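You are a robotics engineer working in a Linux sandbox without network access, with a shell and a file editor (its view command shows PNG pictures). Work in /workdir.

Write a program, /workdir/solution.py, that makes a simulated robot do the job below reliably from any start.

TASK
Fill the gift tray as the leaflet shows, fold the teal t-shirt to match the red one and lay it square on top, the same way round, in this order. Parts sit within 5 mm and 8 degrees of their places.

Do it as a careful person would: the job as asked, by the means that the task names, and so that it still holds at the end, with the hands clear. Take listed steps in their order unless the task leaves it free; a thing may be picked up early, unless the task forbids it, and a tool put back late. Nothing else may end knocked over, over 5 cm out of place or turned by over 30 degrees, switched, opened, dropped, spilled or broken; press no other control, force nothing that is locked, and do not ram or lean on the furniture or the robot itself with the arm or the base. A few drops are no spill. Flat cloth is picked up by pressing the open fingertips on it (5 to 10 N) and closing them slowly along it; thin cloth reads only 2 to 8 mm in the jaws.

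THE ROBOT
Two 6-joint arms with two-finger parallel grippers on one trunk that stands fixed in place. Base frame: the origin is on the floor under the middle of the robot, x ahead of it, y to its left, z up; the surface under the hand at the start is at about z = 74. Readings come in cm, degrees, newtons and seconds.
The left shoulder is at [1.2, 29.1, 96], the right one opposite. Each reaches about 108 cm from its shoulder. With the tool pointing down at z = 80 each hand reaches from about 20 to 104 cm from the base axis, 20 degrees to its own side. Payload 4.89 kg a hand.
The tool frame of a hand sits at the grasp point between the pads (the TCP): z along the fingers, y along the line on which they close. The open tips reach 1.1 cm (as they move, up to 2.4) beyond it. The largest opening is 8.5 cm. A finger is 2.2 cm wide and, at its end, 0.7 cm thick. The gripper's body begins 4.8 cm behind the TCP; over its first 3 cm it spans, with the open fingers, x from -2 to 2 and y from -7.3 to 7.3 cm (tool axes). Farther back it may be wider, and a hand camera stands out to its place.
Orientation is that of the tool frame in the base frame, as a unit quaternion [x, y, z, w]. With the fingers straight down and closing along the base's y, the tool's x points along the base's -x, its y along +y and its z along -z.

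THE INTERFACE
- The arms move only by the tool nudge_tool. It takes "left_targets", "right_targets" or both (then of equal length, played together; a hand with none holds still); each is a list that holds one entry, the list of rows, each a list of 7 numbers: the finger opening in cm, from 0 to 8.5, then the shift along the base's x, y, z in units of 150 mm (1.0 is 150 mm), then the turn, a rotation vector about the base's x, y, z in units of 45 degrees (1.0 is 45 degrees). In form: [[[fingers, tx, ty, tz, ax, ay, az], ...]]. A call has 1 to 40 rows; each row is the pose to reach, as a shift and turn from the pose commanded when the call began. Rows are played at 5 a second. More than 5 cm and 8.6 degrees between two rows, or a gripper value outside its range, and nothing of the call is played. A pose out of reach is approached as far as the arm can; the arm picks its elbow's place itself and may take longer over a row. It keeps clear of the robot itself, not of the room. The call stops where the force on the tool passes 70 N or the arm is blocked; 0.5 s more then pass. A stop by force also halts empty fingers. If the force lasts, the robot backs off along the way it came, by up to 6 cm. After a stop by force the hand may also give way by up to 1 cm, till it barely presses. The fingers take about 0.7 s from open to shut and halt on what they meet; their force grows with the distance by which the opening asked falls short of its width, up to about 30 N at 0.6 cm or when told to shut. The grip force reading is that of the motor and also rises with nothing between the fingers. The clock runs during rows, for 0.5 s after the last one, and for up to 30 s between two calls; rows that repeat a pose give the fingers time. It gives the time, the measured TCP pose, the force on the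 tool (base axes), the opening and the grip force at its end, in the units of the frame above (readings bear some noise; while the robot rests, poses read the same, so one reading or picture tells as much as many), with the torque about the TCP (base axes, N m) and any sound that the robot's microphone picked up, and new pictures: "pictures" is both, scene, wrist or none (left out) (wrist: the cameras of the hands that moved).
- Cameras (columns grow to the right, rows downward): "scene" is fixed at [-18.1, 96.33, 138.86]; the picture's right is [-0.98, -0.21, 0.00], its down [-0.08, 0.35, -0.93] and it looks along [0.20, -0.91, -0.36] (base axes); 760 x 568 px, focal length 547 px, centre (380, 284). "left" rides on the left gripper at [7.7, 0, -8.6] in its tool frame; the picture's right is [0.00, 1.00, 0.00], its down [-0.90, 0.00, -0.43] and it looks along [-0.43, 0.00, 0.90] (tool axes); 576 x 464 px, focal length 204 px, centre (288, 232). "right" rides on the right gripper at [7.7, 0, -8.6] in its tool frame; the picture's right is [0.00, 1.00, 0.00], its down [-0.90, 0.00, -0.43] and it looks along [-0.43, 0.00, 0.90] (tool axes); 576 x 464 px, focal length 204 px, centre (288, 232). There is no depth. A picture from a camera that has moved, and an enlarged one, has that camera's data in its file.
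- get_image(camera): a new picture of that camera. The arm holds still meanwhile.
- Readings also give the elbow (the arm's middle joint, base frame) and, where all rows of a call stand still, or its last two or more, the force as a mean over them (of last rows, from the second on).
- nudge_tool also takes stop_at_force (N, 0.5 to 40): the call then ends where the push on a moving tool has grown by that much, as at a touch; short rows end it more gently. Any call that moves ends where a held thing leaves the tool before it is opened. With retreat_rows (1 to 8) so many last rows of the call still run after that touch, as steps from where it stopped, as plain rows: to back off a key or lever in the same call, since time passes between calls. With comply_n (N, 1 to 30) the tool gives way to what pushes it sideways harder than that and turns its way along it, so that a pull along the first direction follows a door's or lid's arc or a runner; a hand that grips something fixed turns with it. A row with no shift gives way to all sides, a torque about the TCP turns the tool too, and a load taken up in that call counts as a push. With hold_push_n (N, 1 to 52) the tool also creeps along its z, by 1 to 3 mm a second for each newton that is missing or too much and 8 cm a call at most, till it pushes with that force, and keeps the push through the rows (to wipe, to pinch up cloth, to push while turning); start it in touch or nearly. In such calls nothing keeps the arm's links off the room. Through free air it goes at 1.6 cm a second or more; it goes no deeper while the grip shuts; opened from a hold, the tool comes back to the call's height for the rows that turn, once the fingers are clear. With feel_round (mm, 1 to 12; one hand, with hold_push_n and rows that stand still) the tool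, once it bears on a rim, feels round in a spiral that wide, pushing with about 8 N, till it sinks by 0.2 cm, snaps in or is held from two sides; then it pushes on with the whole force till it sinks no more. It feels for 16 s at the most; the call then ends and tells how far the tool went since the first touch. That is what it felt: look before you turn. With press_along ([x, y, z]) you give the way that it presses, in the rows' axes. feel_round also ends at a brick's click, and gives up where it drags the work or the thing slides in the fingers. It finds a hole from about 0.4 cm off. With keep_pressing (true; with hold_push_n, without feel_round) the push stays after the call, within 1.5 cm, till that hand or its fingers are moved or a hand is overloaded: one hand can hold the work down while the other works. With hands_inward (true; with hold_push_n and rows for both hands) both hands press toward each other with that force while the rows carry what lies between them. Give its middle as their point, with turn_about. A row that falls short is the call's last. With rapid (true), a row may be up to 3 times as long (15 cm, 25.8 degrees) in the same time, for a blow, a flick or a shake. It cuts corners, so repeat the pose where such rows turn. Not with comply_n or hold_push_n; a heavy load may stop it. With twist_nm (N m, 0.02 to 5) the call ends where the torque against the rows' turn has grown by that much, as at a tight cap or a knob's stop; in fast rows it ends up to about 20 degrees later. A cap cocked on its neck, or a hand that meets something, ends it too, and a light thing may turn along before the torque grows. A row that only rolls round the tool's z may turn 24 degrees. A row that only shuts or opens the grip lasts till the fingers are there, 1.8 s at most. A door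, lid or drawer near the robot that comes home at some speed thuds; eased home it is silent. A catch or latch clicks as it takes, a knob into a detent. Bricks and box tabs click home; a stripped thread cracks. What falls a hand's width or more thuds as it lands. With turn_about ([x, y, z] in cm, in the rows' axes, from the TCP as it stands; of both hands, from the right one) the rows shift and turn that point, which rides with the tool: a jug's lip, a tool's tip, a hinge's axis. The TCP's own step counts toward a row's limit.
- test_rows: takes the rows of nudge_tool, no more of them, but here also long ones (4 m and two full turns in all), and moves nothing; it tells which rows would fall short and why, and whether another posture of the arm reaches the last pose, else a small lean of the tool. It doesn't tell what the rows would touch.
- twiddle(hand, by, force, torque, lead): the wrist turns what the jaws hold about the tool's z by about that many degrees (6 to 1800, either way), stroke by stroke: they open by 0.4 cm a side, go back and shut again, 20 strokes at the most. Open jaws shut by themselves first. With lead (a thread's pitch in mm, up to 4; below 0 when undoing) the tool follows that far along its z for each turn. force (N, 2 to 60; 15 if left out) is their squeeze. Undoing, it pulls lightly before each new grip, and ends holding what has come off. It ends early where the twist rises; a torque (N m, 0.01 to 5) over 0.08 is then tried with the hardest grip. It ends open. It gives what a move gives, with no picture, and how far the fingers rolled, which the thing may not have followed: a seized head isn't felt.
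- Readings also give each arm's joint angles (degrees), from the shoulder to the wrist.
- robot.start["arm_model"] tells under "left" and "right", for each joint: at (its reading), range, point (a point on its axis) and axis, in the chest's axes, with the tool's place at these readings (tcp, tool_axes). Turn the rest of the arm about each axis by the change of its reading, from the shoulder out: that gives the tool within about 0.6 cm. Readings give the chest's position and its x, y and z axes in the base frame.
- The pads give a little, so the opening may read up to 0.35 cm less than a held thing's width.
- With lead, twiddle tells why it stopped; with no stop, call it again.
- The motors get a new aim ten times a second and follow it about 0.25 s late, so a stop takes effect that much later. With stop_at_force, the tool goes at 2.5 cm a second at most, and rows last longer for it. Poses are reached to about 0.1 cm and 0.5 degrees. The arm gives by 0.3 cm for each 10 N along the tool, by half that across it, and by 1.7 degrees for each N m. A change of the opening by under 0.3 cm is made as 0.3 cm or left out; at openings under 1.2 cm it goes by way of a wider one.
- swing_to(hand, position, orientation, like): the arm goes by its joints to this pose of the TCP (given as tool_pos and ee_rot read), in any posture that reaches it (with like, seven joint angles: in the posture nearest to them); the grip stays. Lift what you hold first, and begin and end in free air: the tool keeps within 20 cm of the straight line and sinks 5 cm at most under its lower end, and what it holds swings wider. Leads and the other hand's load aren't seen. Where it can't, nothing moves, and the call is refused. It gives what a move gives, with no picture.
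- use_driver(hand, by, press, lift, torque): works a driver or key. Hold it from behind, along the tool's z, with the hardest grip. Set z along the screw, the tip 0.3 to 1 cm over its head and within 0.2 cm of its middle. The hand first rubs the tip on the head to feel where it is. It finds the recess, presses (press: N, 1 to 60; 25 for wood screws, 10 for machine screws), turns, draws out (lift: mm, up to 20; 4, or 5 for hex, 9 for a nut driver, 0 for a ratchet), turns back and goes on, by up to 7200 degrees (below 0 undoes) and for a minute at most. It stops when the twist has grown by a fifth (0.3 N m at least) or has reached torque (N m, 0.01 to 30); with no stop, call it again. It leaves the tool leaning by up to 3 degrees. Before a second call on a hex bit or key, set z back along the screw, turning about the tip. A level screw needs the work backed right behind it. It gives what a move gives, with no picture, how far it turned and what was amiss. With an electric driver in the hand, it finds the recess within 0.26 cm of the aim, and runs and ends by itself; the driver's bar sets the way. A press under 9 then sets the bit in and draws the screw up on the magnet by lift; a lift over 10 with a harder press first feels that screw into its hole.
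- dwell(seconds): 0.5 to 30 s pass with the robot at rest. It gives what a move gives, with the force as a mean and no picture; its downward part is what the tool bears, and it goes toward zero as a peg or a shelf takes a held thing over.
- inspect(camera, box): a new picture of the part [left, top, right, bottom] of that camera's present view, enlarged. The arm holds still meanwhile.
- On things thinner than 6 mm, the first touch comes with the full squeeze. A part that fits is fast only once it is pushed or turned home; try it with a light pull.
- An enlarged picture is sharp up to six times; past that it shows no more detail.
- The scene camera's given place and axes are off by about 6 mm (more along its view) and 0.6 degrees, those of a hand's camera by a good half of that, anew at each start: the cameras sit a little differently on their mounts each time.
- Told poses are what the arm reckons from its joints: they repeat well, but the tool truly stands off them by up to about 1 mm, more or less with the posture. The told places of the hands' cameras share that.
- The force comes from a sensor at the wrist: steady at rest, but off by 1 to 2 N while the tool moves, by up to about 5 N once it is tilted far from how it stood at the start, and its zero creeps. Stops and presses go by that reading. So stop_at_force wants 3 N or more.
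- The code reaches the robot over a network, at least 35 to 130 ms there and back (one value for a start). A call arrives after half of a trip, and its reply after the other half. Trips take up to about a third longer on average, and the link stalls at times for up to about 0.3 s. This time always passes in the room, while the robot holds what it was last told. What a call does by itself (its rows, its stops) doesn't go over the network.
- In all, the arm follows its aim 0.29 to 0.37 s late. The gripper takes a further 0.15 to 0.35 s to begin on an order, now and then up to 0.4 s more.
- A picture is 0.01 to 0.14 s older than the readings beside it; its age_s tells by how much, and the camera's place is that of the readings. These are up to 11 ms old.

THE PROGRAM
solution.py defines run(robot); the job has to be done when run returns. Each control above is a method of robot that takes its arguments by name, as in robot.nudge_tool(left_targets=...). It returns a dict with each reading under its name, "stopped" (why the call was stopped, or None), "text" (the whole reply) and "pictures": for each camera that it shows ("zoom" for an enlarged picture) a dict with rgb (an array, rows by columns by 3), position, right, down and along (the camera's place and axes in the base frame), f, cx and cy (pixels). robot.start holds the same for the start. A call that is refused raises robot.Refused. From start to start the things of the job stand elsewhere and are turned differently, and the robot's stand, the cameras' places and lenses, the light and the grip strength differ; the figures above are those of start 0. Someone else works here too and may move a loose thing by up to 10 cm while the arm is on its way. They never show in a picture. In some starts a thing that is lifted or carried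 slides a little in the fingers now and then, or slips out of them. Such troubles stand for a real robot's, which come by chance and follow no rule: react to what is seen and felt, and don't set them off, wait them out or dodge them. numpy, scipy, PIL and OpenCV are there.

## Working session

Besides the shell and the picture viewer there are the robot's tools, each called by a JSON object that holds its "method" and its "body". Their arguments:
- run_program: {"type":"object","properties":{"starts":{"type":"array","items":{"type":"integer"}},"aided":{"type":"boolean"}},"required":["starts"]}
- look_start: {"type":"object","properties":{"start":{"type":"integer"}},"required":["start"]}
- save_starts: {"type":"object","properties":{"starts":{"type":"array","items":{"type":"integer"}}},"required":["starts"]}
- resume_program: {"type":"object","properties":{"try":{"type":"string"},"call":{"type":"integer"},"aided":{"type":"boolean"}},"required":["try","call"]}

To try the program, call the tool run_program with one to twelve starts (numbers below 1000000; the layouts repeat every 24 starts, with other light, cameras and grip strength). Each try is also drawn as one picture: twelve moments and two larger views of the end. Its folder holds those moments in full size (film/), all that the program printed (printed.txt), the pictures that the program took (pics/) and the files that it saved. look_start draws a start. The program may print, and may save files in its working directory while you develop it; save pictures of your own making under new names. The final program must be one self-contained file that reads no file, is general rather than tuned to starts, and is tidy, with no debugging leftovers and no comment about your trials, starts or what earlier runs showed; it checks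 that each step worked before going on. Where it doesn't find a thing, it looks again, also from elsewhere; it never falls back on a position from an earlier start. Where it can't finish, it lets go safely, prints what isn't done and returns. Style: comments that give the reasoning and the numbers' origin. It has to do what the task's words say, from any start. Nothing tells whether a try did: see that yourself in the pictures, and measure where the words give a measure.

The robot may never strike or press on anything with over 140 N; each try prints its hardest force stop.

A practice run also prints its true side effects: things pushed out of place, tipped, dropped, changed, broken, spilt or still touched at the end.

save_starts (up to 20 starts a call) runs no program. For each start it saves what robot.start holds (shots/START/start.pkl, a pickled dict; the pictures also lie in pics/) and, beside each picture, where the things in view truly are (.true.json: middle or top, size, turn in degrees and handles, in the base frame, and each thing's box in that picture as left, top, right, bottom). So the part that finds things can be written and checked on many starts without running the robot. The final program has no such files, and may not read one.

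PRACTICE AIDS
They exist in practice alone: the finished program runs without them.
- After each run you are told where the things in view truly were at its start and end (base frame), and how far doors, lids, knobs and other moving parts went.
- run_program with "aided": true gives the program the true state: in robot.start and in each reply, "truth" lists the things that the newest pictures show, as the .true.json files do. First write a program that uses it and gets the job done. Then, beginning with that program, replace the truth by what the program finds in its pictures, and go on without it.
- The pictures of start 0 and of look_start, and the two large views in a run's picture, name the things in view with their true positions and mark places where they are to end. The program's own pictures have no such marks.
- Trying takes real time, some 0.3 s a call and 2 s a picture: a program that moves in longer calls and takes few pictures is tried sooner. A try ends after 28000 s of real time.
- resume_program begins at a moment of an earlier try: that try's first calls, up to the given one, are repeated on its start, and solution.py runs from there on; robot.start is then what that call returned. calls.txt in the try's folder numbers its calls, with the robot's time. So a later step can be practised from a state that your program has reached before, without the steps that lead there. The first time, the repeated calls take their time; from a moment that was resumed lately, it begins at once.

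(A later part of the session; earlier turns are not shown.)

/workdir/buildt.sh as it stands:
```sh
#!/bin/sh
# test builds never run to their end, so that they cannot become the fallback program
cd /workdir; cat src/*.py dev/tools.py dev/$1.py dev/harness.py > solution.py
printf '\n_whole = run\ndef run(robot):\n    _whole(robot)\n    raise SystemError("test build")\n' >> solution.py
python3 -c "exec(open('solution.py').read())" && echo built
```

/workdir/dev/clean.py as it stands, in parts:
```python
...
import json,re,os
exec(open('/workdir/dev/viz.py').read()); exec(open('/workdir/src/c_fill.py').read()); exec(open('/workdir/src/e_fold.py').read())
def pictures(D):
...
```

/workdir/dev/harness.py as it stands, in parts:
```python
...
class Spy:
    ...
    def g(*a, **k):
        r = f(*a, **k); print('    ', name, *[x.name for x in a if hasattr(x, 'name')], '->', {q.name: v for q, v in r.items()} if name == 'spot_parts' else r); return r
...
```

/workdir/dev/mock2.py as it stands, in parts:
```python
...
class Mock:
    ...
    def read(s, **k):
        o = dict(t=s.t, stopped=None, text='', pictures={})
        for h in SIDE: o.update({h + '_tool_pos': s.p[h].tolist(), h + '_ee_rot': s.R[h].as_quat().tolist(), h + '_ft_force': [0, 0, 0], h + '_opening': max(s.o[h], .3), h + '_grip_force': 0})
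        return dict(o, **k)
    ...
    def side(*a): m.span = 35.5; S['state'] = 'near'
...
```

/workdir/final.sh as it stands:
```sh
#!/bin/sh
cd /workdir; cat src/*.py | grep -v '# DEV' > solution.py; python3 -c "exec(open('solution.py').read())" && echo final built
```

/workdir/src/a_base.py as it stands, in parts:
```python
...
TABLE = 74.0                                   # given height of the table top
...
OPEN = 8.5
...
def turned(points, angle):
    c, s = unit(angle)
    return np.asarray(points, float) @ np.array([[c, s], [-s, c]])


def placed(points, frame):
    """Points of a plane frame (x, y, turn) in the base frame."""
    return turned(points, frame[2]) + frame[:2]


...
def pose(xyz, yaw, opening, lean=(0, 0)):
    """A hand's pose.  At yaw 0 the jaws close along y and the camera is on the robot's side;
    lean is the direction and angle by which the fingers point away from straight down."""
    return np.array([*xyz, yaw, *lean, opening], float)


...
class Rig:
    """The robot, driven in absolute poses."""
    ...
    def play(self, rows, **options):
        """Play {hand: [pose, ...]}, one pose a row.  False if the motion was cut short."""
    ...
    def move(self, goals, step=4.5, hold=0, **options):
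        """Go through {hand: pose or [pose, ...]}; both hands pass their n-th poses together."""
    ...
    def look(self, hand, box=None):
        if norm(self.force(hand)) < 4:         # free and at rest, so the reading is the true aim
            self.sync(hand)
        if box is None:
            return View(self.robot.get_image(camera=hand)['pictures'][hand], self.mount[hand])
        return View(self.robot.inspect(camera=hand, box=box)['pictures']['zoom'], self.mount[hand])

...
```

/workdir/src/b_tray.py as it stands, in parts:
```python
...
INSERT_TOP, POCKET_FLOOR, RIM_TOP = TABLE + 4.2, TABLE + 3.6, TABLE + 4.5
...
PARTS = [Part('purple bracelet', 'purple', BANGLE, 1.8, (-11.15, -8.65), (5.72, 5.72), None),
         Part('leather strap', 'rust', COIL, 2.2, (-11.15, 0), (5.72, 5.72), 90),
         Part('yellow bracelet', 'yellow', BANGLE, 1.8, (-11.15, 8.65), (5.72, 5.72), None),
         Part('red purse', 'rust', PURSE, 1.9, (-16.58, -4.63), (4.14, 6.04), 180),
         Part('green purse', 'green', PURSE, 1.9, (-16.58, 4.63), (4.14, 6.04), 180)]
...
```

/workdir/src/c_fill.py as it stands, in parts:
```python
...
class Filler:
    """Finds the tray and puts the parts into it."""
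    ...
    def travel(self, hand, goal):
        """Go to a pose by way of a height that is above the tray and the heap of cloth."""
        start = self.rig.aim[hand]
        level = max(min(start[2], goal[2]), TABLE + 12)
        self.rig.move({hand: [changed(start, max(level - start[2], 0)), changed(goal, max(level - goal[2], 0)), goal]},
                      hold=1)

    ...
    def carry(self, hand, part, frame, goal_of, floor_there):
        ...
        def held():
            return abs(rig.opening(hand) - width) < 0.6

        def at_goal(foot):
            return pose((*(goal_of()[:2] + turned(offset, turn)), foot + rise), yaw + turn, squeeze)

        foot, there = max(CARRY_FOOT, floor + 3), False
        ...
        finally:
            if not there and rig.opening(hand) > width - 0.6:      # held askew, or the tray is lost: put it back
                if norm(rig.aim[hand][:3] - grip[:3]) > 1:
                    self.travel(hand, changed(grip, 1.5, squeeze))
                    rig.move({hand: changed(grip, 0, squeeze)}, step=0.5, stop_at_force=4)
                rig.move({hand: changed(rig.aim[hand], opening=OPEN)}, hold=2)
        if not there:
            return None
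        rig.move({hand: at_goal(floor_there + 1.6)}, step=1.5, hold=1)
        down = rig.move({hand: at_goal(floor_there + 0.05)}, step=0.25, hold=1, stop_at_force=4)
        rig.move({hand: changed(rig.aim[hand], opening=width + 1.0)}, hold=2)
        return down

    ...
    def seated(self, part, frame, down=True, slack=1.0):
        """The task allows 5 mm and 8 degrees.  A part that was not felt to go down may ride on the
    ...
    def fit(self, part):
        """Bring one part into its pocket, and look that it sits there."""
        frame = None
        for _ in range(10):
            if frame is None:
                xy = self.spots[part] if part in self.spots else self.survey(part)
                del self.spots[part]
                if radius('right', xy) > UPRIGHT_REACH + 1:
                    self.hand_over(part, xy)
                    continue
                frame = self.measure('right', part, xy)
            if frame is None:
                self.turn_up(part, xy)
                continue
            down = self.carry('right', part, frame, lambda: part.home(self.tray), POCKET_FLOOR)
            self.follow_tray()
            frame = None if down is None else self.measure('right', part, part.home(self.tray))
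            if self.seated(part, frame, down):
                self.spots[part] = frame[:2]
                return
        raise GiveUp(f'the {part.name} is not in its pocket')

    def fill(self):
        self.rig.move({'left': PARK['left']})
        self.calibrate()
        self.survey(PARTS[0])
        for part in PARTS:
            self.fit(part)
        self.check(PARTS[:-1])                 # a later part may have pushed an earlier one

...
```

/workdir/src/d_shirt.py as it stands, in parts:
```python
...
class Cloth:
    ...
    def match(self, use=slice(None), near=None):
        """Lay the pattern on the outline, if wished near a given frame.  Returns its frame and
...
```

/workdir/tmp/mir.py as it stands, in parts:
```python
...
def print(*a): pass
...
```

```bash
cd /workdir; for s in 4 5 6 8 9 10 11 29; do echo == $s $(grep -c '^SPOILT' runs/031_start$s/log.txt) $(grep -c 'None None' runs/031_start$s/log.txt); grep -E '^(GIVEUP|END)' runs/031_start$s/log.txt | cut -c1-420; done; awk '/SPOILT green/{f=1} f' runs/031_start4/log.txt | cut -c1-260 | tail -52
```

```text
== 4 4 0
END [('gift b', [72.5, -49.3, 78.5], -43.0, 0), ('coiled', [72.3, -58.0, 78.7], -90.0, 0), ('gift b', [72.3, -66.6, 78.5], -57.0, 180), ('coin p', [67.0, -53.2, 78.8], -91.0, 9), ('coin p', [67.0, -62.6, 78.5], -90.0, 0)]
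== 5 3 0
END [('gift b', [77.3, -44.2, 78.5], -153.0, 0), ('coiled', [77.4, -52.9, 78.7], -90.0, 0), ('gift b', [77.4, -61.6, 78.5], 160.0, 180), ('coin p', [72.0, -48.4, 78.5], -90.0, 0), ('coin p', [72.0, -57.6, 78.5], -90.0, 0)]
== 6 4 0
END [('gift b', [77.3, -44.3, 78.5], -29.0, 0), ('coiled', [77.4, -52.9, 78.7], -90.0, 0), ('gift b', [77.5, -61.6, 78.5], -130.0, 180), ('coin p', [72.0, -48.4, 78.5], -89.0, 0), ('coin p', [71.9, -57.6, 78.5], -89.0, 0)]
== 8 4 0
END [('gift b', [77.3, -44.4, 78.5], 95.0, 180), ('coiled', [77.4, -53.0, 78.7], -90.0, 0), ('gift b', [77.6, -61.6, 78.5], -105.0, 0), ('coin p', [72.0, -48.4, 78.5], -90.0, 0), ('coin p', [72.0, -57.6, 78.5], -90.0, 0)]
== 9 4 0
END [('gift b', [72.4, -49.4, 78.5], 55.0, 180), ('coiled', [72.4, -58.0, 78.7], -90.0, 0), ('gift b', [72.4, -66.7, 78.5], -176.0, 0), ('coin p', [67.0, -53.3, 78.5], -90.0, 0), ('coin p', [67.0, -62.7, 78.5], -90.0, 0)]
== 10 4 0
END [('gift b', [77.2, -44.4, 78.5], -111.0, 180), ('coiled', [77.3, -53.0, 78.7], -90.0, 0), ('gift b', [77.2, -61.6, 78.5], -126.0, 0), ('coin p', [71.9, -48.4, 78.5], -90.0, 0), ('coin p', [71.9, -57.7, 78.5], -90.0, 0)]
== 11 4 0
END [('gift b', [72.4, -49.3, 78.5], -168.0, 0), ('coiled', [72.3, -57.9, 78.7], -90.0, 0), ('gift b', [72.4, -66.6, 78.5], -70.0, 180), ('coin p', [67.0, -53.3, 78.5], -90.0, 0), ('coin p', [67.0, -62.6, 78.5], -90.0, 0)]
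== 29 3 0
END [('gift b', [77.4, -44.3, 78.5], -154.0, 0), ('coiled', [77.3, -52.9, 78.7], -88.0, 0), ('gift b', [77.2, -61.6, 78.5], 174.0, 180), ('coin p', [71.9, -48.3, 78.5], -91.0, 0), ('coin p', [71.9, -57.5, 78.5], -90.0, 0)]
#302 t535.6 r751 tilt<turn_up<fit<fit | r [65.1, 4.9, 79.3] F[-0.8, -1.3, -3.4] o5.61 g28.9 
#303 t537.9 r754 tilt<turn_up<fit<fit | r [65.0, 5.0, 76.7] F[-0.1, -0.7, -3.3] o5.61 g29.6 
#304 t539.8 r756 tilt<turn_up<fit<fit | r [65.0, 5.0, 76.7] F[0.1, -1.1, -3.1] o7.39 g0.2 
#305 t545.4 r761 survey<fit<fit | r [82.0, -22.0, 108.0] F[0.7, -0.1, -0.1] o8.48 g0.1 
#306 pic 099_survey_r
#307 pic 100_survey_rz
     spot_parts -> {'yellow bracelet': array([ 72.2 , -49.03]), 'green purse': array([65.22,  6.25])}
     spot_parts -> {'yellow bracelet': array([ 72.27, -49.03]), 'purple bracelet': array([ 71.97, -66.12]), 'green purse': array([65.22,  6.25])}
#308 t549.0 r766 close_view<measure<fit | r [73.0, 6.3, 87.0] F[0.9, 0.1, 0.0] o8.48 g0.1 
#309 pic 101_close_view_r
#310 pic 102_close_view_rz
     fit_part green purse -> [ 64.94   6.09 271.12]
#311 t553.2 r771 fit<fit | r [65.0, 6.1, 80.1] F[1.2, 0.3, -0.1] o7.2 g0.1 
#312 pic 103_fit_r
#313 t555.7 r774 fit<fit<fill | r [64.9, 6.0, 77.1] F[0.6, 0.1, 0.6] o7.2 g0.1 
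#314 t558.0 r777 fit<fit<fill | r [64.9, 6.1, 77.2] F[0.9, 0.2, -0.2] o5.61 g28.9 
#315 t562.8 r783 fit<fit<fill | r [67.0, -53.3, 83.9] F[0.8, 0.5, -0.2] o5.61 g28.5 
#316 pic 104_fit_r
     fit_insert -> (array([ 83.69, -58.37,  -0.99]), array([-0.58,  0.03, -0.39,  0.15, -0.09, -0.02]), np.float64(0.25806451612903225))
#317 t564.3 r787 fit<fit<fill | r [67.1, -53.3, 82.4] F[1.1, 0.1, 0.5] o5.61 g29.6 
#318 t566.2 r790 fit<fit<fill | r [67.0, -53.3, 81.4] F[0.1, 0.1, 1.3] o5.61 g28.6 stopped in row 6 (right hand): the force on the tool changed by as much as was asked; the 
#319 t567.9 r792 fit<fit<fill | r [67.0, -53.3, 81.4] F[1.2, 0.1, 0.9] o6.59 g0.1 
#320 t570.2 r794 insert_view<refit_tray<follow_tray | r [78.0, -58.0, 98.0] F[1.8, 0.9, -0.3] o6.59 g0.1 
#321 pic 105_insert_view_r
#322 pic 106_insert_view_rz
     fit_insert -> (array([ 83.58, -58.09,  -0.62]), array([-0.58,  0.03, -0.39,  0.15, -0.09, -0.02]), np.float64(0.6774193548387096))
#323 t572.7 r798 close_view<measure<fit | r [74.8, -53.3, 90.6] F[0.1, 0.3, 0.7] o8.48 g0.1 
#324 pic 107_close_view_r
#325 pic 108_close_view_rz
     fit_part green purse -> [ 67.02 -53.24 178.25]
FITTED green purse
#326 t575.2 r802 close_view<measure<check | r [80.0, -66.6, 90.6] F[0.6, 0.1, 0.3] o8.48 g0.1 
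#327 pic 109_close_view_r
#328 pic 110_close_view_rz
     fit_part purple bracelet -> [ 72.38 -66.65 -58.21]
#329 t577.2 r805 close_view<measure<check | r [80.2, -57.9, 90.6] F[0.4, 0.2, -0.1] o8.48 g0.0 
#330 pic 111_close_view_r
#331 pic 112_close_view_rz
     fit_part leather strap -> [ 72.37 -57.99  90.19]
#332 t579.4 r808 close_view<measure<check | r [80.2, -49.3, 90.6] F[1.2, 0.1, 0.2] o8.48 g0.1 
#333 pic 113_close_view_r
#334 pic 114_close_view_rz
     fit_part yellow bracelet -> [  72.55  -49.3  -108.4 ]
#335 t581.8 r813 close_view<measure<check | r [74.7, -62.5, 90.5] F[1.7, -0.5, 0.2] o8.48 g0.1 
#336 pic 115_close_view_r
#337 pic 116_close_view_rz
     fit_part red purse -> [ 67.   -62.52 179.  ]
FILLED [83.58388492583302, -58.090829765437306, -0.6173553112239962] 59.99999999999997 [-0.5786915616664132, 0.03036315998651197, -0.3933889330870359, 0.14528041827713015, -0.08650520321436042, -0.024218334353049247]
#338 t584.7 r816 run<run<run | r [82.0, -48.0, 108.1] F[0.6, 0.3, 0.0] o8.48 g0.1 
#339 pic 117_run_r
END [('gift b', [72.5, -49.3, 78.5], -43.0, 0), ('coiled', [72.3, -58.0, 78.7], -90.0, 0), ('gift b', [72.3, -66.6, 78.5], -57.0, 180), ('coin p', [67.0, -53.2, 78.8], -91.0, 9), ('coin p', [67.0, -62.6, 78.5], -90.0, 0)]
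real 817.5736367702484
```

```bash
cd /workdir; python3 - <<'EOF'
import glob,re
n=0
for D in sorted(glob.glob('runs/02[2345]_start*')+glob.glob('runs/03*_start*')):
    L=open(D+'/log.txt').read().split('\n')
    for k,l in enumerate(L):
        m=re.match(r'#\d+ t\S+ r\d+ fit<\S* \| r \[(.*?)\] F\S+ \S+ \S+ o(\S+) g(\S+) ?(.*)',l)
        if m and float(m[3])>15:
            x,y,z=map(float,m[1].split(','))
            if y<-42 and z<81.9:
                n+=1
                if 'stopped' in m[4]: print(D,l[:110],[q.strip()[:60] for q in L[k:k+14] if 'fit_part' in q][:1])
print(n)
EOF
python3 - <<'EOF'
def sub(f,a,b):
    s=open(f).read(); assert s.count(a)==1,(f,a,s.count(a)); open(f,'w').write(s.replace(a,b))
sub('/workdir/src/c_fill.py','''        def at_goal(foot):
            return pose((*(goal_of()[:2] + turned(offset, turn)), foot + rise), yaw + turn, squeeze)
''','''        def at_goal(foot, shift=(0, 0)):
            return pose((*(placed(shift, goal_of()) + turned(offset, turn)), foot + rise), yaw + turn, squeeze)
''')
sub('/workdir/src/c_fill.py','''        rig.move({hand: at_goal(floor_there + 1.6)}, step=1.5, hold=1)
        down = rig.move({hand: at_goal(floor_there + 0.05)}, step=0.25, hold=1, stop_at_force=4)
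''','''        # A pocket's play is about 0.2 cm a side.  A part that meets its rim is tried that much to each side.
        for shift in ((0, 0), (0, 0.2), (0, -0.2), (0.15, 0), (-0.15, 0), (0, 0)):
            rig.move({hand: at_goal(floor_there + 1.6, shift)}, step=1.5, hold=1)
            down = rig.move({hand: at_goal(floor_there + 0.05, shift)}, step=0.25, hold=1, stop_at_force=4)
            if down or floor_there == TABLE or not held():
                break
''')
EOF
cat > dev/p13.py <<'EOF'
OPT = dict(limit=1500)
_carry = Filler.carry
def carry(self, hand, part, frame, goal_of, floor):
    """Test scaffold: aim off the pocket, so that the part meets the rim."""
    off = np.array([[0.0, 0.33, 0], [0, -0.33, 0], [0.27, 0, 0], [-0.27, 0, 0], [0, 0.3, 0]][(PARTS.index(part) + DEV['mode']) % 5])
    if part in DEV['done'] or floor == TABLE: off = off * 0
    r = _carry(self, hand, part, frame, lambda: goal_of() + off, floor)
    if r is not None and floor != TABLE: DEV['done'].append(part)
    print('CARRY', part.name, off, r); return r
Filler.carry = carry
def run(robot):
    DEV['mode'] = int(robot.start['right_tool_pos'][1] * 100) % 5; DEV['done'] = []
    rig = Rig(robot); f = Filler(rig)
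    try: f.fill()
    except GiveUp as e: print('GIVEUP', e); builtins.print('GIVEUP', e)
    f.travel('right', pose((82, -48, 108), 0, OPEN)); rig.look('right')
    print('END', [(t['name'][:6], t['centre'], t['yaw'], t['tilt']) for t in DEV['truth'] or [] if any(w in t['name'] for w in ('bracelet', 'strap', 'purse'))])
EOF
./buildt.sh p13
```

```text
runs/022_start24 #58 t73.2 r100 fit<fill<fill | r [72.4, -58.0, 80.9] F[-0.2, -0.6, 0.5] o5.0 g25.9 stopped in row 8 (right han ['fit_part leather strap -> [ 72.3  -57.82  91.55]']
runs/022_start24 #94 t119.5 r160 fit<fill<fill | r [66.9, -62.6, 80.8] F[0.1, 0.1, 1.3] o5.6 g34.2 stopped in row 8 (right hand ['fit_part red purse -> [  66.84  -62.42 -179.02]']
runs/022_start27 #104 t143.0 r196 fit<fill<fill | r [72.0, -48.4, 81.2] F[-0.9, 0.4, 1.5] o5.59 g20.7 stopped in row 7 (right h ['fit_part green purse -> [ 72.01 -48.28 179.19]']
runs/022_start28 #32 t41.5 r58 fit<fill<fill | r [72.6, -66.6, 80.9] F[-0.2, 0.2, 0.5] o5.25 g23.1 stopped in row 8 (right hand ['fit_part purple bracelet -> [ 72.54 -66.54 160.41]']
runs/022_start30 #86 t122.8 r169 fit<fill<fill | r [71.9, -57.6, 81.3] F[-0.5, -0.4, 1.7] o5.61 g30.0 stopped in row 8 (right h ['fit_part red purse -> [ 71.99 -57.49 179.06]']
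runs/022_start32 #50 t67.0 r98 fit<fill<fill | r [77.3, -53.0, 80.9] F[0.2, -0.2, 0.5] o4.9 g33.8 stopped in row 8 (right hand) ['fit_part leather strap -> [ 77.27 -53.1   90.38]']
runs/022_start34 #104 t150.5 r204 fit<fill<fill | r [71.9, -48.3, 81.5] F[0.8, -0.5, 0.6] o3.52 g15.7 stopped in row 8 (right h ['fit_part green purse -> [ 71.88 -48.2  180.87]']
runs/023_start38 #86 t121.1 r214 fit<fill<fill | r [67.0, -62.6, 81.4] F[0.7, 0.4, 1.5] o3.48 g19.8 stopped in row 8 (right han ['fit_part red purse -> [ 66.98 -62.41 179.61]']
runs/023_start43 #50 t67.7 r109 fit<fill<fill | r [72.4, -53.0, 80.9] F[-0.3, -0.9, 0.6] o4.93 g20.3 stopped in row 8 (right ha ['fit_part leather strap -> [ 72.33 -53.12  91.08]']
runs/023_start44 #86 t122.2 r216 fit<fill<fill | r [72.0, -67.5, 81.2] F[0.1, -0.5, 0.0] o5.61 g31.0 stopped in row 7 (right ha ['fit_part red purse -> [ 71.98 -67.34 179.83]']
runs/023_start47 #68 t87.2 r159 fit<fill<fill | r [77.3, -49.5, 80.8] F[-1.3, 0.4, 0.4] o5.27 g26.0 stopped in row 8 (right han ['fit_part yellow bracelet -> [ 77.36 -49.5  -92.5 ]']
runs/024_start48 #104 t145.0 r258 fit<fill<fill | r [67.0, -53.3, 81.2] F[-0.8, -0.6, 0.7] o5.59 g20.6 stopped in row 8 (right  ['fit_part green purse -> [  67.06  -53.2  -179.51]']
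runs/024_start54 #50 t67.1 r138 fit<fill<fill | r [77.3, -53.0, 81.0] F[0.1, -0.4, 0.8] o4.91 g28.6 stopped in row 8 (right han ['fit_part leather strap -> [ 77.31 -52.86  88.8 ]']
runs/025_start62 #118 t166.5 r229 fit<fill<fill | r [66.9, -53.3, 81.1] F[-0.3, 0.8, 0.8] o3.8 g41.9 stopped in row 8 (right ha ['fit_part green purse -> [  66.93  -53.35 -179.52]']
runs/025_start63 #32 t39.0 r54 fit<fill<fill | r [72.2, -66.6, 80.8] F[0.1, -0.8, 1.2] o5.32 g19.9 stopped in row 8 (right hand ['fit_part purple bracelet -> [ 72.16 -66.62 -75.58]']
runs/025_start63 #50 t60.9 r81 fit<fill<fill | r [72.3, -58.0, 80.9] F[0.0, -0.7, 0.5] o5.0 g19.1 stopped in row 8 (right hand) ['fit_part leather strap -> [ 72.31 -58.07  90.32]']
runs/025_start63 #86 t104.7 r146 fit<fill<fill | r [66.9, -62.6, 80.8] F[0.3, -0.5, 1.6] o5.59 g19.5 stopped in row 8 (right ha ['fit_part red purse -> [  66.91  -62.46 -179.75]']
runs/025_start64 #86 t117.0 r155 fit<fill<fill | r [67.0, -62.5, 81.3] F[-0.3, 0.4, 1.2] o5.6 g29.6 stopped in row 7 (right han ['fit_part red purse -> [  66.98  -62.39 -179.47]']
runs/025_start65 #50 t64.5 r81 fit<fill<fill | r [72.5, -58.0, 81.0] F[-0.1, 0.2, -0.4] o4.82 g42.8 stopped in row 8 (right han ['fit_part leather strap -> [ 72.47 -57.96  91.79]']
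runs/030_start0 #325 t577.8 r827 fit<fit<fill | r [67.1, -53.4, 81.0] F[0.4, -0.2, 1.2] o5.62 g29.2 stopped in row 8 (right ha ['fit_part green purse -> [  67.09  -53.32 -179.72]']
runs/030_start1 #301 t500.9 r752 fit<fit<fill | r [71.8, -48.4, 81.4] F[-0.2, 0.0, 1.0] o5.12 g20.3 stopped in row 7 (right ha ['fit_part green purse -> [  71.75  -48.27 -179.54]']
runs/031_start4 #318 t566.2 r790 fit<fit<fill | r [67.0, -53.3, 81.4] F[0.1, 0.1, 1.3] o5.61 g28.6 stopped in row 6 (right han ['fit_part green purse -> [ 67.02 -53.24 178.25]']
runs/031_start5 #223 t389.6 r587 fit<fit<fill | r [72.0, -57.7, 81.8] F[1.1, 0.4, -1.3] o5.07 g18.3 stopped in row 5 (right ha ['fit_part red purse -> [  72.04  -57.59 -179.63]']
runs/031_start9 #325 t579.8 r886 fit<fit<fill | r [66.8, -53.3, 81.2] F[-0.7, -0.7, 0.3] o5.61 g26.5 stopped in row 8 (right h ['fit_part green purse -> [  66.94  -53.4  -179.63]']
320
built
```

```bash
cd /workdir; python3 - <<'EOF'
def sub(f,a,b):
    s=open(f).read(); assert s.count(a)==1,(f,a,s.count(a)); open(f,'w').write(s.replace(a,b))
sub('/workdir/src/c_fill.py','''        # A pocket's play is about 0.2 cm a side.  A part that meets its rim is tried that much to each side.
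''','''        # A part that stops over half a pocket's depth may be on the rim; it is tried to each side by the pocket's play.
''')
sub('/workdir/src/c_fill.py','''            if down or floor_there == TABLE or not held():
''','''            if floor_there == TABLE or rig.aim[hand][2] - rise < (POCKET_FLOOR + INSERT_TOP) / 2 or not held():
''')
EOF
./buildt.sh p13
```

```text
built
```

{"method": "run_program", "body": {"starts": [4,13,14,15], "aided": true}}

```text
start 4: the program crashed; ended at 206 s after 156 calls; force stops 0; side effects: none; picture: runs/032_start4/film.png
truly, at the start (base frame, cm): gift bracelet middle [68.5, -37.9, 74.9], turned -41.0 degrees; coiled leather strap middle [85.2, -37.1, 75.1], turned 3.0 degrees; gift bracelet middle [70.7, -18.3, 74.9], turned 51.0 degrees; coin purse middle [72.8, -28.2, 74.9], turned -158.0 degrees; coin purse middle [73.7, -2.8, 74.9], turned -17.0 degrees; teal t-shirt middle [92.9, -22.1, 77.0], its own corners (two of the hem, then the upper outer ends) [[89.3, -21.5, 74.1], [89.3, -15.7, 74.2], [88.0, -19.7, 76.3], [96.3, -21.6, 74.1]], the middle of its top edge [95.2, -15.3, 74.3], 21% lying open; card gift tray middle [83.5, -58.0, 76.2], turned -90.0 degrees
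truly, at the end (base frame, cm): gift bracelet middle [72.5, -49.2, 78.5], turned -44.0 degrees; coiled leather strap middle [72.1, -58.0, 78.7], turned -89.0 degrees; gift bracelet middle [72.3, -66.6, 78.5], turned 89.0 degrees; coin purse middle [67.0, -53.5, 78.5], turned -90.0 degrees; coin purse middle [67.0, -62.5, 78.5], turned -91.0 degrees; teal t-shirt middle [92.9, -22.1, 77.0], its own corners (two of the hem, then the upper outer ends) [[89.3, -21.5, 74.1], [89.3, -15.7, 74.2], [88.0, -19.7, 76.3], [96.3, -21.6, 74.1]], the middle of its top edge [95.2, -15.3, 74.3], 21% lying open; card gift tray middle [83.5, -58.0, 76.2], turned -90.0 degrees; folded red t-shirt middle [89.0, -57.9, 75.4], turned -90.0 degrees; leaflet middle [114.2, -50.6, 87.3], turned -91.0 degrees
Traceback (most recent call last):
  File "solution.py", line 1754, in run
    raise SystemError("test build")
SystemError: test build

start 13: the program crashed; ended at 240 s after 175 calls; force stops 0; side effects: none; picture: runs/032_start13/film.png
truly, at the start (base frame, cm): gift bracelet middle [68.4, -38.4, 74.9], turned -146.0 degrees; coiled leather strap middle [81.8, -40.4, 75.1], turned 147.0 degrees; gift bracelet middle [66.6, -29.4, 74.9], turned -6.0 degrees; coin purse middle [74.5, -30.0, 74.9], turned 97.0 degrees; coin purse middle [66.3, -15.4, 74.9], turned -39.0 degrees; teal t-shirt middle [93.2, -23.6, 77.0], its own corners (two of the hem, then the upper outer ends) [[89.9, -22.0, 74.1], [91.6, -16.4, 74.2], [89.3, -19.8, 76.3], [96.6, -24.0, 74.1]], the middle of its top edge [97.4, -17.7, 74.3], 21% lying open; card gift tray middle [83.5, -58.0, 76.2], turned -90.0 degrees; folded red t-shirt middle [88.9, -57.9, 75.4], turned -90.0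 degrees
truly, at the end (base frame, cm): gift bracelet middle [72.5, -49.2, 78.5], turned -145.0 degrees; coiled leather strap middle [72.3, -57.7, 78.7], turned -90.0 degrees; gift bracelet middle [72.2, -66.7, 78.5], turned 34.0 degrees; coin purse middle [67.0, -53.3, 78.5], turned -90.0 degrees; coin purse middle [66.9, -62.7, 78.5], turned -91.0 degrees; teal t-shirt middle [93.2, -23.6, 77.0], its own corners (two of the hem, then the upper outer ends) [[89.9, -22.0, 74.1], [91.6, -16.4, 74.2], [89.3, -19.8, 76.3], [96.6, -24.0, 74.1]], the middle of its top edge [97.4, -17.7, 74.3], 21% lying open; card gift tray middle [83.5, -58.0, 76.2], turned -90.0 degrees; folded red t-shirt middle [89.0, -57.9, 75.4], turned -90.0 degrees; leaflet middle [114.8, -57.0, 87.3], turned -90.0 degrees
Traceback (most recent call last):
  File "solution.py", line 1754, in run
    raise SystemError("test build")
SystemError: test build

start 14: the program crashed; ended at 191 s after 135 calls; force stops 0; side effects: none; picture: runs/032_start14/film.png
truly, at the start (base frame, cm): gift bracelet middle [83.0, -35.9, 74.9], turned 5.0 degrees; coiled leather strap middle [74.7, -35.3, 75.1], turned 145.0 degrees; gift bracelet middle [69.1, -20.0, 74.9], turned 168.0 degrees; coin purse middle [76.8, -11.8, 74.9], turned 107.0 degrees; coin purse middle [69.1, -3.1, 74.9], turned 138.0 degrees; teal t-shirt middle [91.6, -22.4, 77.0], its own corners (two of the hem, then the upper outer ends) [[88.1, -21.4, 74.1], [88.8, -15.5, 74.2], [87.1, -19.3, 76.3], [95.0, -22.2, 74.1]], the middle of its top edge [94.7, -15.9, 74.3], 21% lying open; card gift tray middle [83.5, -58.0, 76.2], turned -90.0 degrees
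truly, at the end (base frame, cm): gift bracelet middle [72.1, -49.3, 78.8], turned 5.0 degrees; coiled leather strap middle [72.6, -58.0, 78.7], turned -89.0 degrees; gift bracelet middle [72.4, -66.8, 78.5], turned 166.0 degrees; coin purse middle [66.9, -53.3, 78.5], turned -90.0 degrees; coin purse middle [67.0, -62.4, 78.5], turned -90.0 degrees; teal t-shirt middle [91.6, -22.4, 77.0], its own corners (two of the hem, then the upper outer ends) [[88.1, -21.4, 74.1], [88.8, -15.5, 74.2], [87.1, -19.3, 76.3], [95.0, -22.2, 74.1]], the middle of its top edge [94.7, -15.9, 74.3], 21% lying open; card gift tray middle [83.5, -58.0, 76.2], turned -90.0 degrees; folded red t-shirt middle [89.0, -57.9, 75.4], turned -90.0 degrees; leaflet middle [114.9, -57.0, 87.3], turned -90.0 degrees
Traceback (most recent call last):
  File "solution.py", line 1754, in run
    raise SystemError("test build")
SystemError: test build

start 15: the program crashed; ended at 205 s after 152 calls; force stops 0; side effects: none; picture: runs/032_start15/film.png
truly, at the start (base frame, cm): gift bracelet middle [74.0, -37.7, 74.9], turned 4.0 degrees; coiled leather strap middle [82.2, -36.6, 75.1], turned -61.0 degrees; gift bracelet middle [76.9, -28.6, 74.9], turned -179.0 degrees; coin purse middle [67.6, -29.5, 74.9], turned -100.0 degrees; coin purse middle [72.3, -13.2, 74.9], turned -11.0 degrees; teal t-shirt middle [92.3, -21.9, 77.0], its own corners (two of the hem, then the upper outer ends) [[88.6, -22.0, 74.1], [87.5, -16.3, 74.2], [87.0, -20.4, 76.3], [95.5, -20.8, 74.1]], the middle of its top edge [93.2, -14.8, 74.3], 21% lying open; card gift tray middle [83.5, -58.0, 76.2], turned -90.0 degrees; folded red t-shirt middle [88.9, -57.9, 75.4], turned -90.0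 degrees
truly, at the end (base frame, cm): gift bracelet middle [72.4, -49.2, 78.5], turned 5.0 degrees; coiled leather strap middle [72.0, -57.9, 78.7], turned -90.0 degrees; gift bracelet middle [72.3, -66.6, 78.5], turned -137.0 degrees; coin purse middle [66.9, -53.4, 78.5], turned -90.0 degrees; coin purse middle [66.8, -62.4, 78.5], turned -90.0 degrees; teal t-shirt middle [92.3, -21.9, 77.0], its own corners (two of the hem, then the upper outer ends) [[88.6, -22.0, 74.1], [87.5, -16.3, 74.2], [87.0, -20.4, 76.3], [95.5, -20.8, 74.1]], the middle of its top edge [93.2, -14.8, 74.3], 21% lying open; card gift tray middle [83.5, -58.0, 76.2], turned -90.0 degrees; folded red t-shirt middle [89.0, -57.9, 75.4], turned -90.0 degrees; leaflet middle [114.8, -57.0, 87.3], turned -90.0 degrees
Traceback (most recent call last):
  File "solution.py", line 1754, in run
    raise SystemError("test build")
SystemError: test build
```

```bash
cd /workdir; for s in 4 13 14 15; do echo == $s; grep -E '^(CARRY|GIVEUP|END)' runs/032_start$s/log.txt | cut -c1-300; done; grep -B12 -A7 'CARRY yellow' runs/032_start14/log.txt | cut -c1-200
```

```text
== 4
CARRY purple bracelet [0.27 0.   0.  ] False
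CARRY purple bracelet [0. 0. 0.] True
CARRY leather strap [-0.27  0.    0.  ] True
CARRY yellow bracelet [0.  0.3 0. ] True
CARRY red purse [0.   0.33 0.  ] False
CARRY green purse [ 0.   -0.33  0.  ] True
END [('gift b', [72.5, -49.2, 78.5], -44.0, 0), ('coiled', [72.1, -58.0, 78.7], -89.0, 0), ('gift b', [72.3, -66.6, 78.5], 89.0, 0), ('coin p', [67.0, -53.5, 78.5], -90.0, 0), ('coin p', [67.0, -62.5, 78.5], -91.0, 0)]
== 13
CARRY purple bracelet [-0.27  0.    0.  ] False
CARRY purple bracelet [-0.  0.  0.] True
CARRY leather strap [0.  0.3 0. ] True
CARRY yellow bracelet [0.   0.33 0.  ] True
CARRY red purse [ 0.   -0.33  0.  ] True
CARRY green purse [0.27 0.   0.  ] False
CARRY green purse [0. 0. 0.] True
END [('gift b', [72.5, -49.2, 78.5], -145.0, 0), ('coiled', [72.3, -57.7, 78.7], -90.0, 0), ('gift b', [72.2, -66.7, 78.5], 34.0, 0), ('coin p', [67.0, -53.3, 78.5], -90.0, 0), ('coin p', [66.9, -62.7, 78.5], -91.0, 0)]
== 14
CARRY purple bracelet [ 0.   -0.33  0.  ] True
CARRY leather strap [0.27 0.   0.  ] True
CARRY yellow bracelet [-0.27  0.    0.  ] False
CARRY red purse [0.  0.3 0. ] True
CARRY green purse [0.   0.33 0.  ] True
END [('gift b', [72.1, -49.3, 78.8], 5.0, 6), ('coiled', [72.6, -58.0, 78.7], -89.0, 0), ('gift b', [72.4, -66.8, 78.5], 166.0, 0), ('coin p', [66.9, -53.3, 78.5], -90.0, 0), ('coin p', [67.0, -62.4, 78.5], -90.0, 0)]
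== 15
CARRY purple bracelet [0.27 0.   0.  ] False
CARRY purple bracelet [0. 0. 0.] True
CARRY leather strap [-0.27  0.    0.  ] True
CARRY yellow bracelet [0.  0.3 0. ] True
CARRY red purse [0.   0.33 0.  ] True
CARRY green purse [ 0.   -0.33  0.  ] True
END [('gift b', [72.4, -49.2, 78.5], 5.0, 0), ('coiled', [72.0, -57.9, 78.7], -90.0, 0), ('gift b', [72.3, -66.6, 78.5], -137.0, 0), ('coin p', [66.9, -53.4, 78.5], -90.0, 0), ('coin p', [66.8, -62.4, 78.5], -90.0, 0)]
#67 t91.8 r141 fit<fill | r [72.0, -49.2, 84.0] F[0.0, 0.8, -0.9] o5.27 g22.7 
#68 pic 033_fit_r
     fit_insert -> (array([ 83.64, -57.97,   0.4 ]), array([-0.08,  0.11, -0.19,  0.25,  0.09,  0.04]), np.float64(0.6451612903225806))
#69 t93.3 r145 fit<fill | r [72.1, -49.3, 82.4] F[-0.6, 0.5, -0.3] o5.27 g22.1 
#70 t95.6 r148 fit<fill | r [72.2, -49.3, 81.1] F[0.3, -0.1, 0.0] o5.27 g22.5 stopped in row 8 (right hand): the force on the tool changed by as much as was asked; the 
#71 t96.7 r150 fit<fill | r [72.1, -49.1, 82.4] F[0.2, -0.1, 0.0] o5.27 g22.2 
#72 t98.7 r153 fit<fill | r [72.1, -49.1, 81.3] F[0.2, -0.8, 0.4] o5.27 g22.6 stopped in row 7 (right hand): the force on the tool changed by as much as was asked; the 
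#73 t99.9 r155 fit<fill | r [72.0, -49.4, 82.4] F[0.2, -0.1, 0.0] o5.27 g22.0 
#74 t102.2 r158 fit<fill | r [72.0, -49.4, 81.1] F[-0.1, -0.4, 0.9] o5.27 g22.7 stopped in row 8 (right hand): the force on the tool changed by as much as was asked; the 
#75 t103.4 r160 fit<fill | r [72.2, -49.3, 82.4] F[0.1, -0.2, -0.2] o5.27 g22.3 
#76 t105.8 r164 fit<fill | r [72.2, -49.3, 81.0] F[-0.2, -0.3, 0.7] o5.27 g22.2 stopped in row 8 (right hand): the force on the tool changed by as much as was asked; the 
#77 t107.5 r166 fit<fill | r [72.2, -49.3, 81.0] F[0.3, -0.3, -0.1] o6.32 g0.1 
CARRY yellow bracelet [-0.27  0.    0.  ] False
#78 t109.9 r167 insert_view<refit_tray<follow_tray | r [77.9, -58.0, 98.0] F[0.0, 0.6, -0.6] o6.32 g0.0 
#79 pic 034_insert_view_r
#80 pic 035_insert_view_rz
     fit_insert -> (array([ 83.52, -57.88,   0.31]), array([-0.08,  0.11, -0.19,  0.25,  0.09,  0.04]), np.float64(0.8225806451612904))
#81 t112.3 r172 close_view<measure<fit | r [80.1, -49.2, 90.6] F[0.1, 0.3, -0.1] o8.53 g0.0 
#82 pic 036_close_view_r
#83 pic 037_close_view_rz
```

```bash
cd /workdir; python3 - <<'EOF'
def sub(f,a,b):
    s=open(f).read(); assert s.count(a)==1,(f,a,s.count(a)); open(f,'w').write(s.replace(a,b))
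f='/workdir/src/c_fill.py'
sub(f,"(0, -0.2), (0.15, 0), (-0.15, 0), (0, 0)):","(0, -0.2), (0.2, 0), (-0.2, 0), (0, 0)):")
sub(f,'''        """Bring one part into its pocket, and look that it sits there."""
        frame = None
        for _ in range(10):
''','''        """Bring one part into its pocket, and look that it sits there.  A tilt hardly shows from
        above, so at first a part that was not felt to go down is set once more."""
        frame = None
        for attempt in range(12):
''')
sub(f,"            if self.seated(part, frame, down):\n","            if (down or attempt > 3) and self.seated(part, frame, down):\n")
EOF
./final.sh; cp solution.py tmp/final_033.py; rm -rf tmp/src_033; cp -r src tmp/src_033; python3 -m pyflakes solution.py 2>/dev/null; grep -n "print(\|DEV\|open(" solution.py; awk 'length>125' solution.py | wc -l; diff tmp/final_029.py solution.py | grep -c '^[<>]'; sed -n '/def carry/,/def hand_over/p;/def fit(self/,/def fill/p' src/c_fill.py; sed -n '/^def run/,$p' solution.py
```

```text
final built
1645:        print(f'Not done: {"; ".join(to_do)} ({reason})')
1653:        print('Not tidied up:', reason)
0
182
    def carry(self, hand, part, frame, goal_of, floor_there):
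        """Pick a part up and set it down at goal_of(); returns None if it was not brought there,
        else whether it went all the way down."""
        rig, floor = self.rig, floor_under(frame, self.tray)
        yaw, turn = self.choose_grip(hand, part, frame, goal_of())
        closing = unit(yaw + 90)
        across = turned(part.outline, frame[2]) @ closing
        width, offset = np.ptp(across), closing * (across.max() + across.min()) / 2
        rise = GRIP_HEIGHT + tip_length(width)
        grip = pose((*(frame[:2] + offset), floor + rise), yaw, width + 1.6)

        # Someone may have moved the part while the arm came, so look once more from just above.
        # A camera that is not calibrated is too rough for that; its hand goes by touch and grip width.
        self.travel(hand, changed(grip, 3.0))
        if rig.calibrated(hand) and not still_there(rig.look(hand), part, frame, floor):
            return None
        if not rig.move({hand: grip}, step=0.5, hold=1, stop_at_force=6):
            return None
        squeeze = width - 0.8                  # 0.6 cm short of the width gives the full grip
        rig.move({hand: changed(grip, opening=squeeze)}, hold=1)

        def held():
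            return abs(rig.opening(hand) - width) < 0.6

        def at_goal(foot, shift=(0, 0)):
            return pose((*(placed(shift, goal_of()) + turned(offset, turn)), foot + rise), yaw + turn, squeeze)

        foot, there = max(CARRY_FOOT, floor + 3), False
        try:
            if held():
                rig.move({hand: [changed(grip, foot - floor, squeeze), at_goal(foot)]}, step=3.5, hold=1)
            if held() and floor_there != TABLE and not self.tray_stayed(rig.look(hand)) and held():
                self.travel(hand, at_goal(foot))
            there = held()
        finally:
            if not there and rig.opening(hand) > width - 0.6:      # held askew, or the tray is lost: put it back
                if norm(rig.aim[hand][:3] - grip[:3]) > 1:
                    self.travel(hand, changed(grip, 1.5, squeeze))
                    rig.move({hand: changed(grip, 0, squeeze)}, step=0.5, stop_at_force=4)
                rig.move({hand: changed(rig.aim[hand], opening=OPEN)}, hold=2)
        if not there:
            return None
        # A part that stops over half a pocket's depth may be on the rim; it is tried to each side by the pocket's play.
        for shift in ((0, 0), (0, 0.2), (0, -0.2), (0.2, 0), (-0.2, 0), (0, 0)):
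            rig.move({hand: at_goal(floor_there + 1.6, shift)}, step=1.5, hold=1)
            down = rig.move({hand: at_goal(floor_there + 0.05, shift)}, step=0.25, hold=1, stop_at_force=4)
            if floor_there == TABLE or rig.aim[hand][2] - rise < (POCKET_FLOOR + INSERT_TOP) / 2 or not held():
                break
        rig.move({hand: changed(rig.aim[hand], opening=width + 1.0)}, hold=2)
        return down

    def hand_over(self, part, xy):
    def fit(self, part):
        """Bring one part into its pocket, and look that it sits there.  A tilt hardly shows from
        above, so at first a part that was not felt to go down is set once more."""
        frame = None
        for attempt in range(12):
            if frame is None:
                xy = self.spots[part] if part in self.spots else self.survey(part)
                del self.spots[part]
                if radius('right', xy) > UPRIGHT_REACH + 1:
                    self.hand_over(part, xy)
                    continue
                frame = self.measure('right', part, xy)
            if frame is None:
                self.turn_up(part, xy)
                continue
            down = self.carry('right', part, frame, lambda: part.home(self.tray), POCKET_FLOOR)
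            self.follow_tray()
            frame = None if down is None else self.measure('right', part, part.home(self.tray))
            if (down or attempt > 3) and self.seated(part, frame, down):
                self.spots[part] = frame[:2]
                return
        raise GiveUp(f'the {part.name} is not in its pocket')

    def fill(self):
def run(robot):
    rig = Rig(robot)
    filler, folder = Filler(rig), None
    to_do = ['fill the tray', 'fold the teal shirt onto the red one', 'check the parts']
    try:
        filler.fill()
        to_do.pop(0)
        folder = Folder(rig, filler)
        folder.fold()
        to_do.pop(0)
        filler.check(PARTS)                    # the tray has been moved since they were put in
    except (GiveUp, robot.Refused) as reason:
        print(f'Not done: {"; ".join(to_do)} ({reason})')
    try:
        if folder:
            folder.let_go()
            folder.return_tray()
        for hand in SIDE:
            filler.travel(hand, PARK[hand])
    except (GiveUp, robot.Refused) as reason:
        print('Not tidied up:', reason)
```

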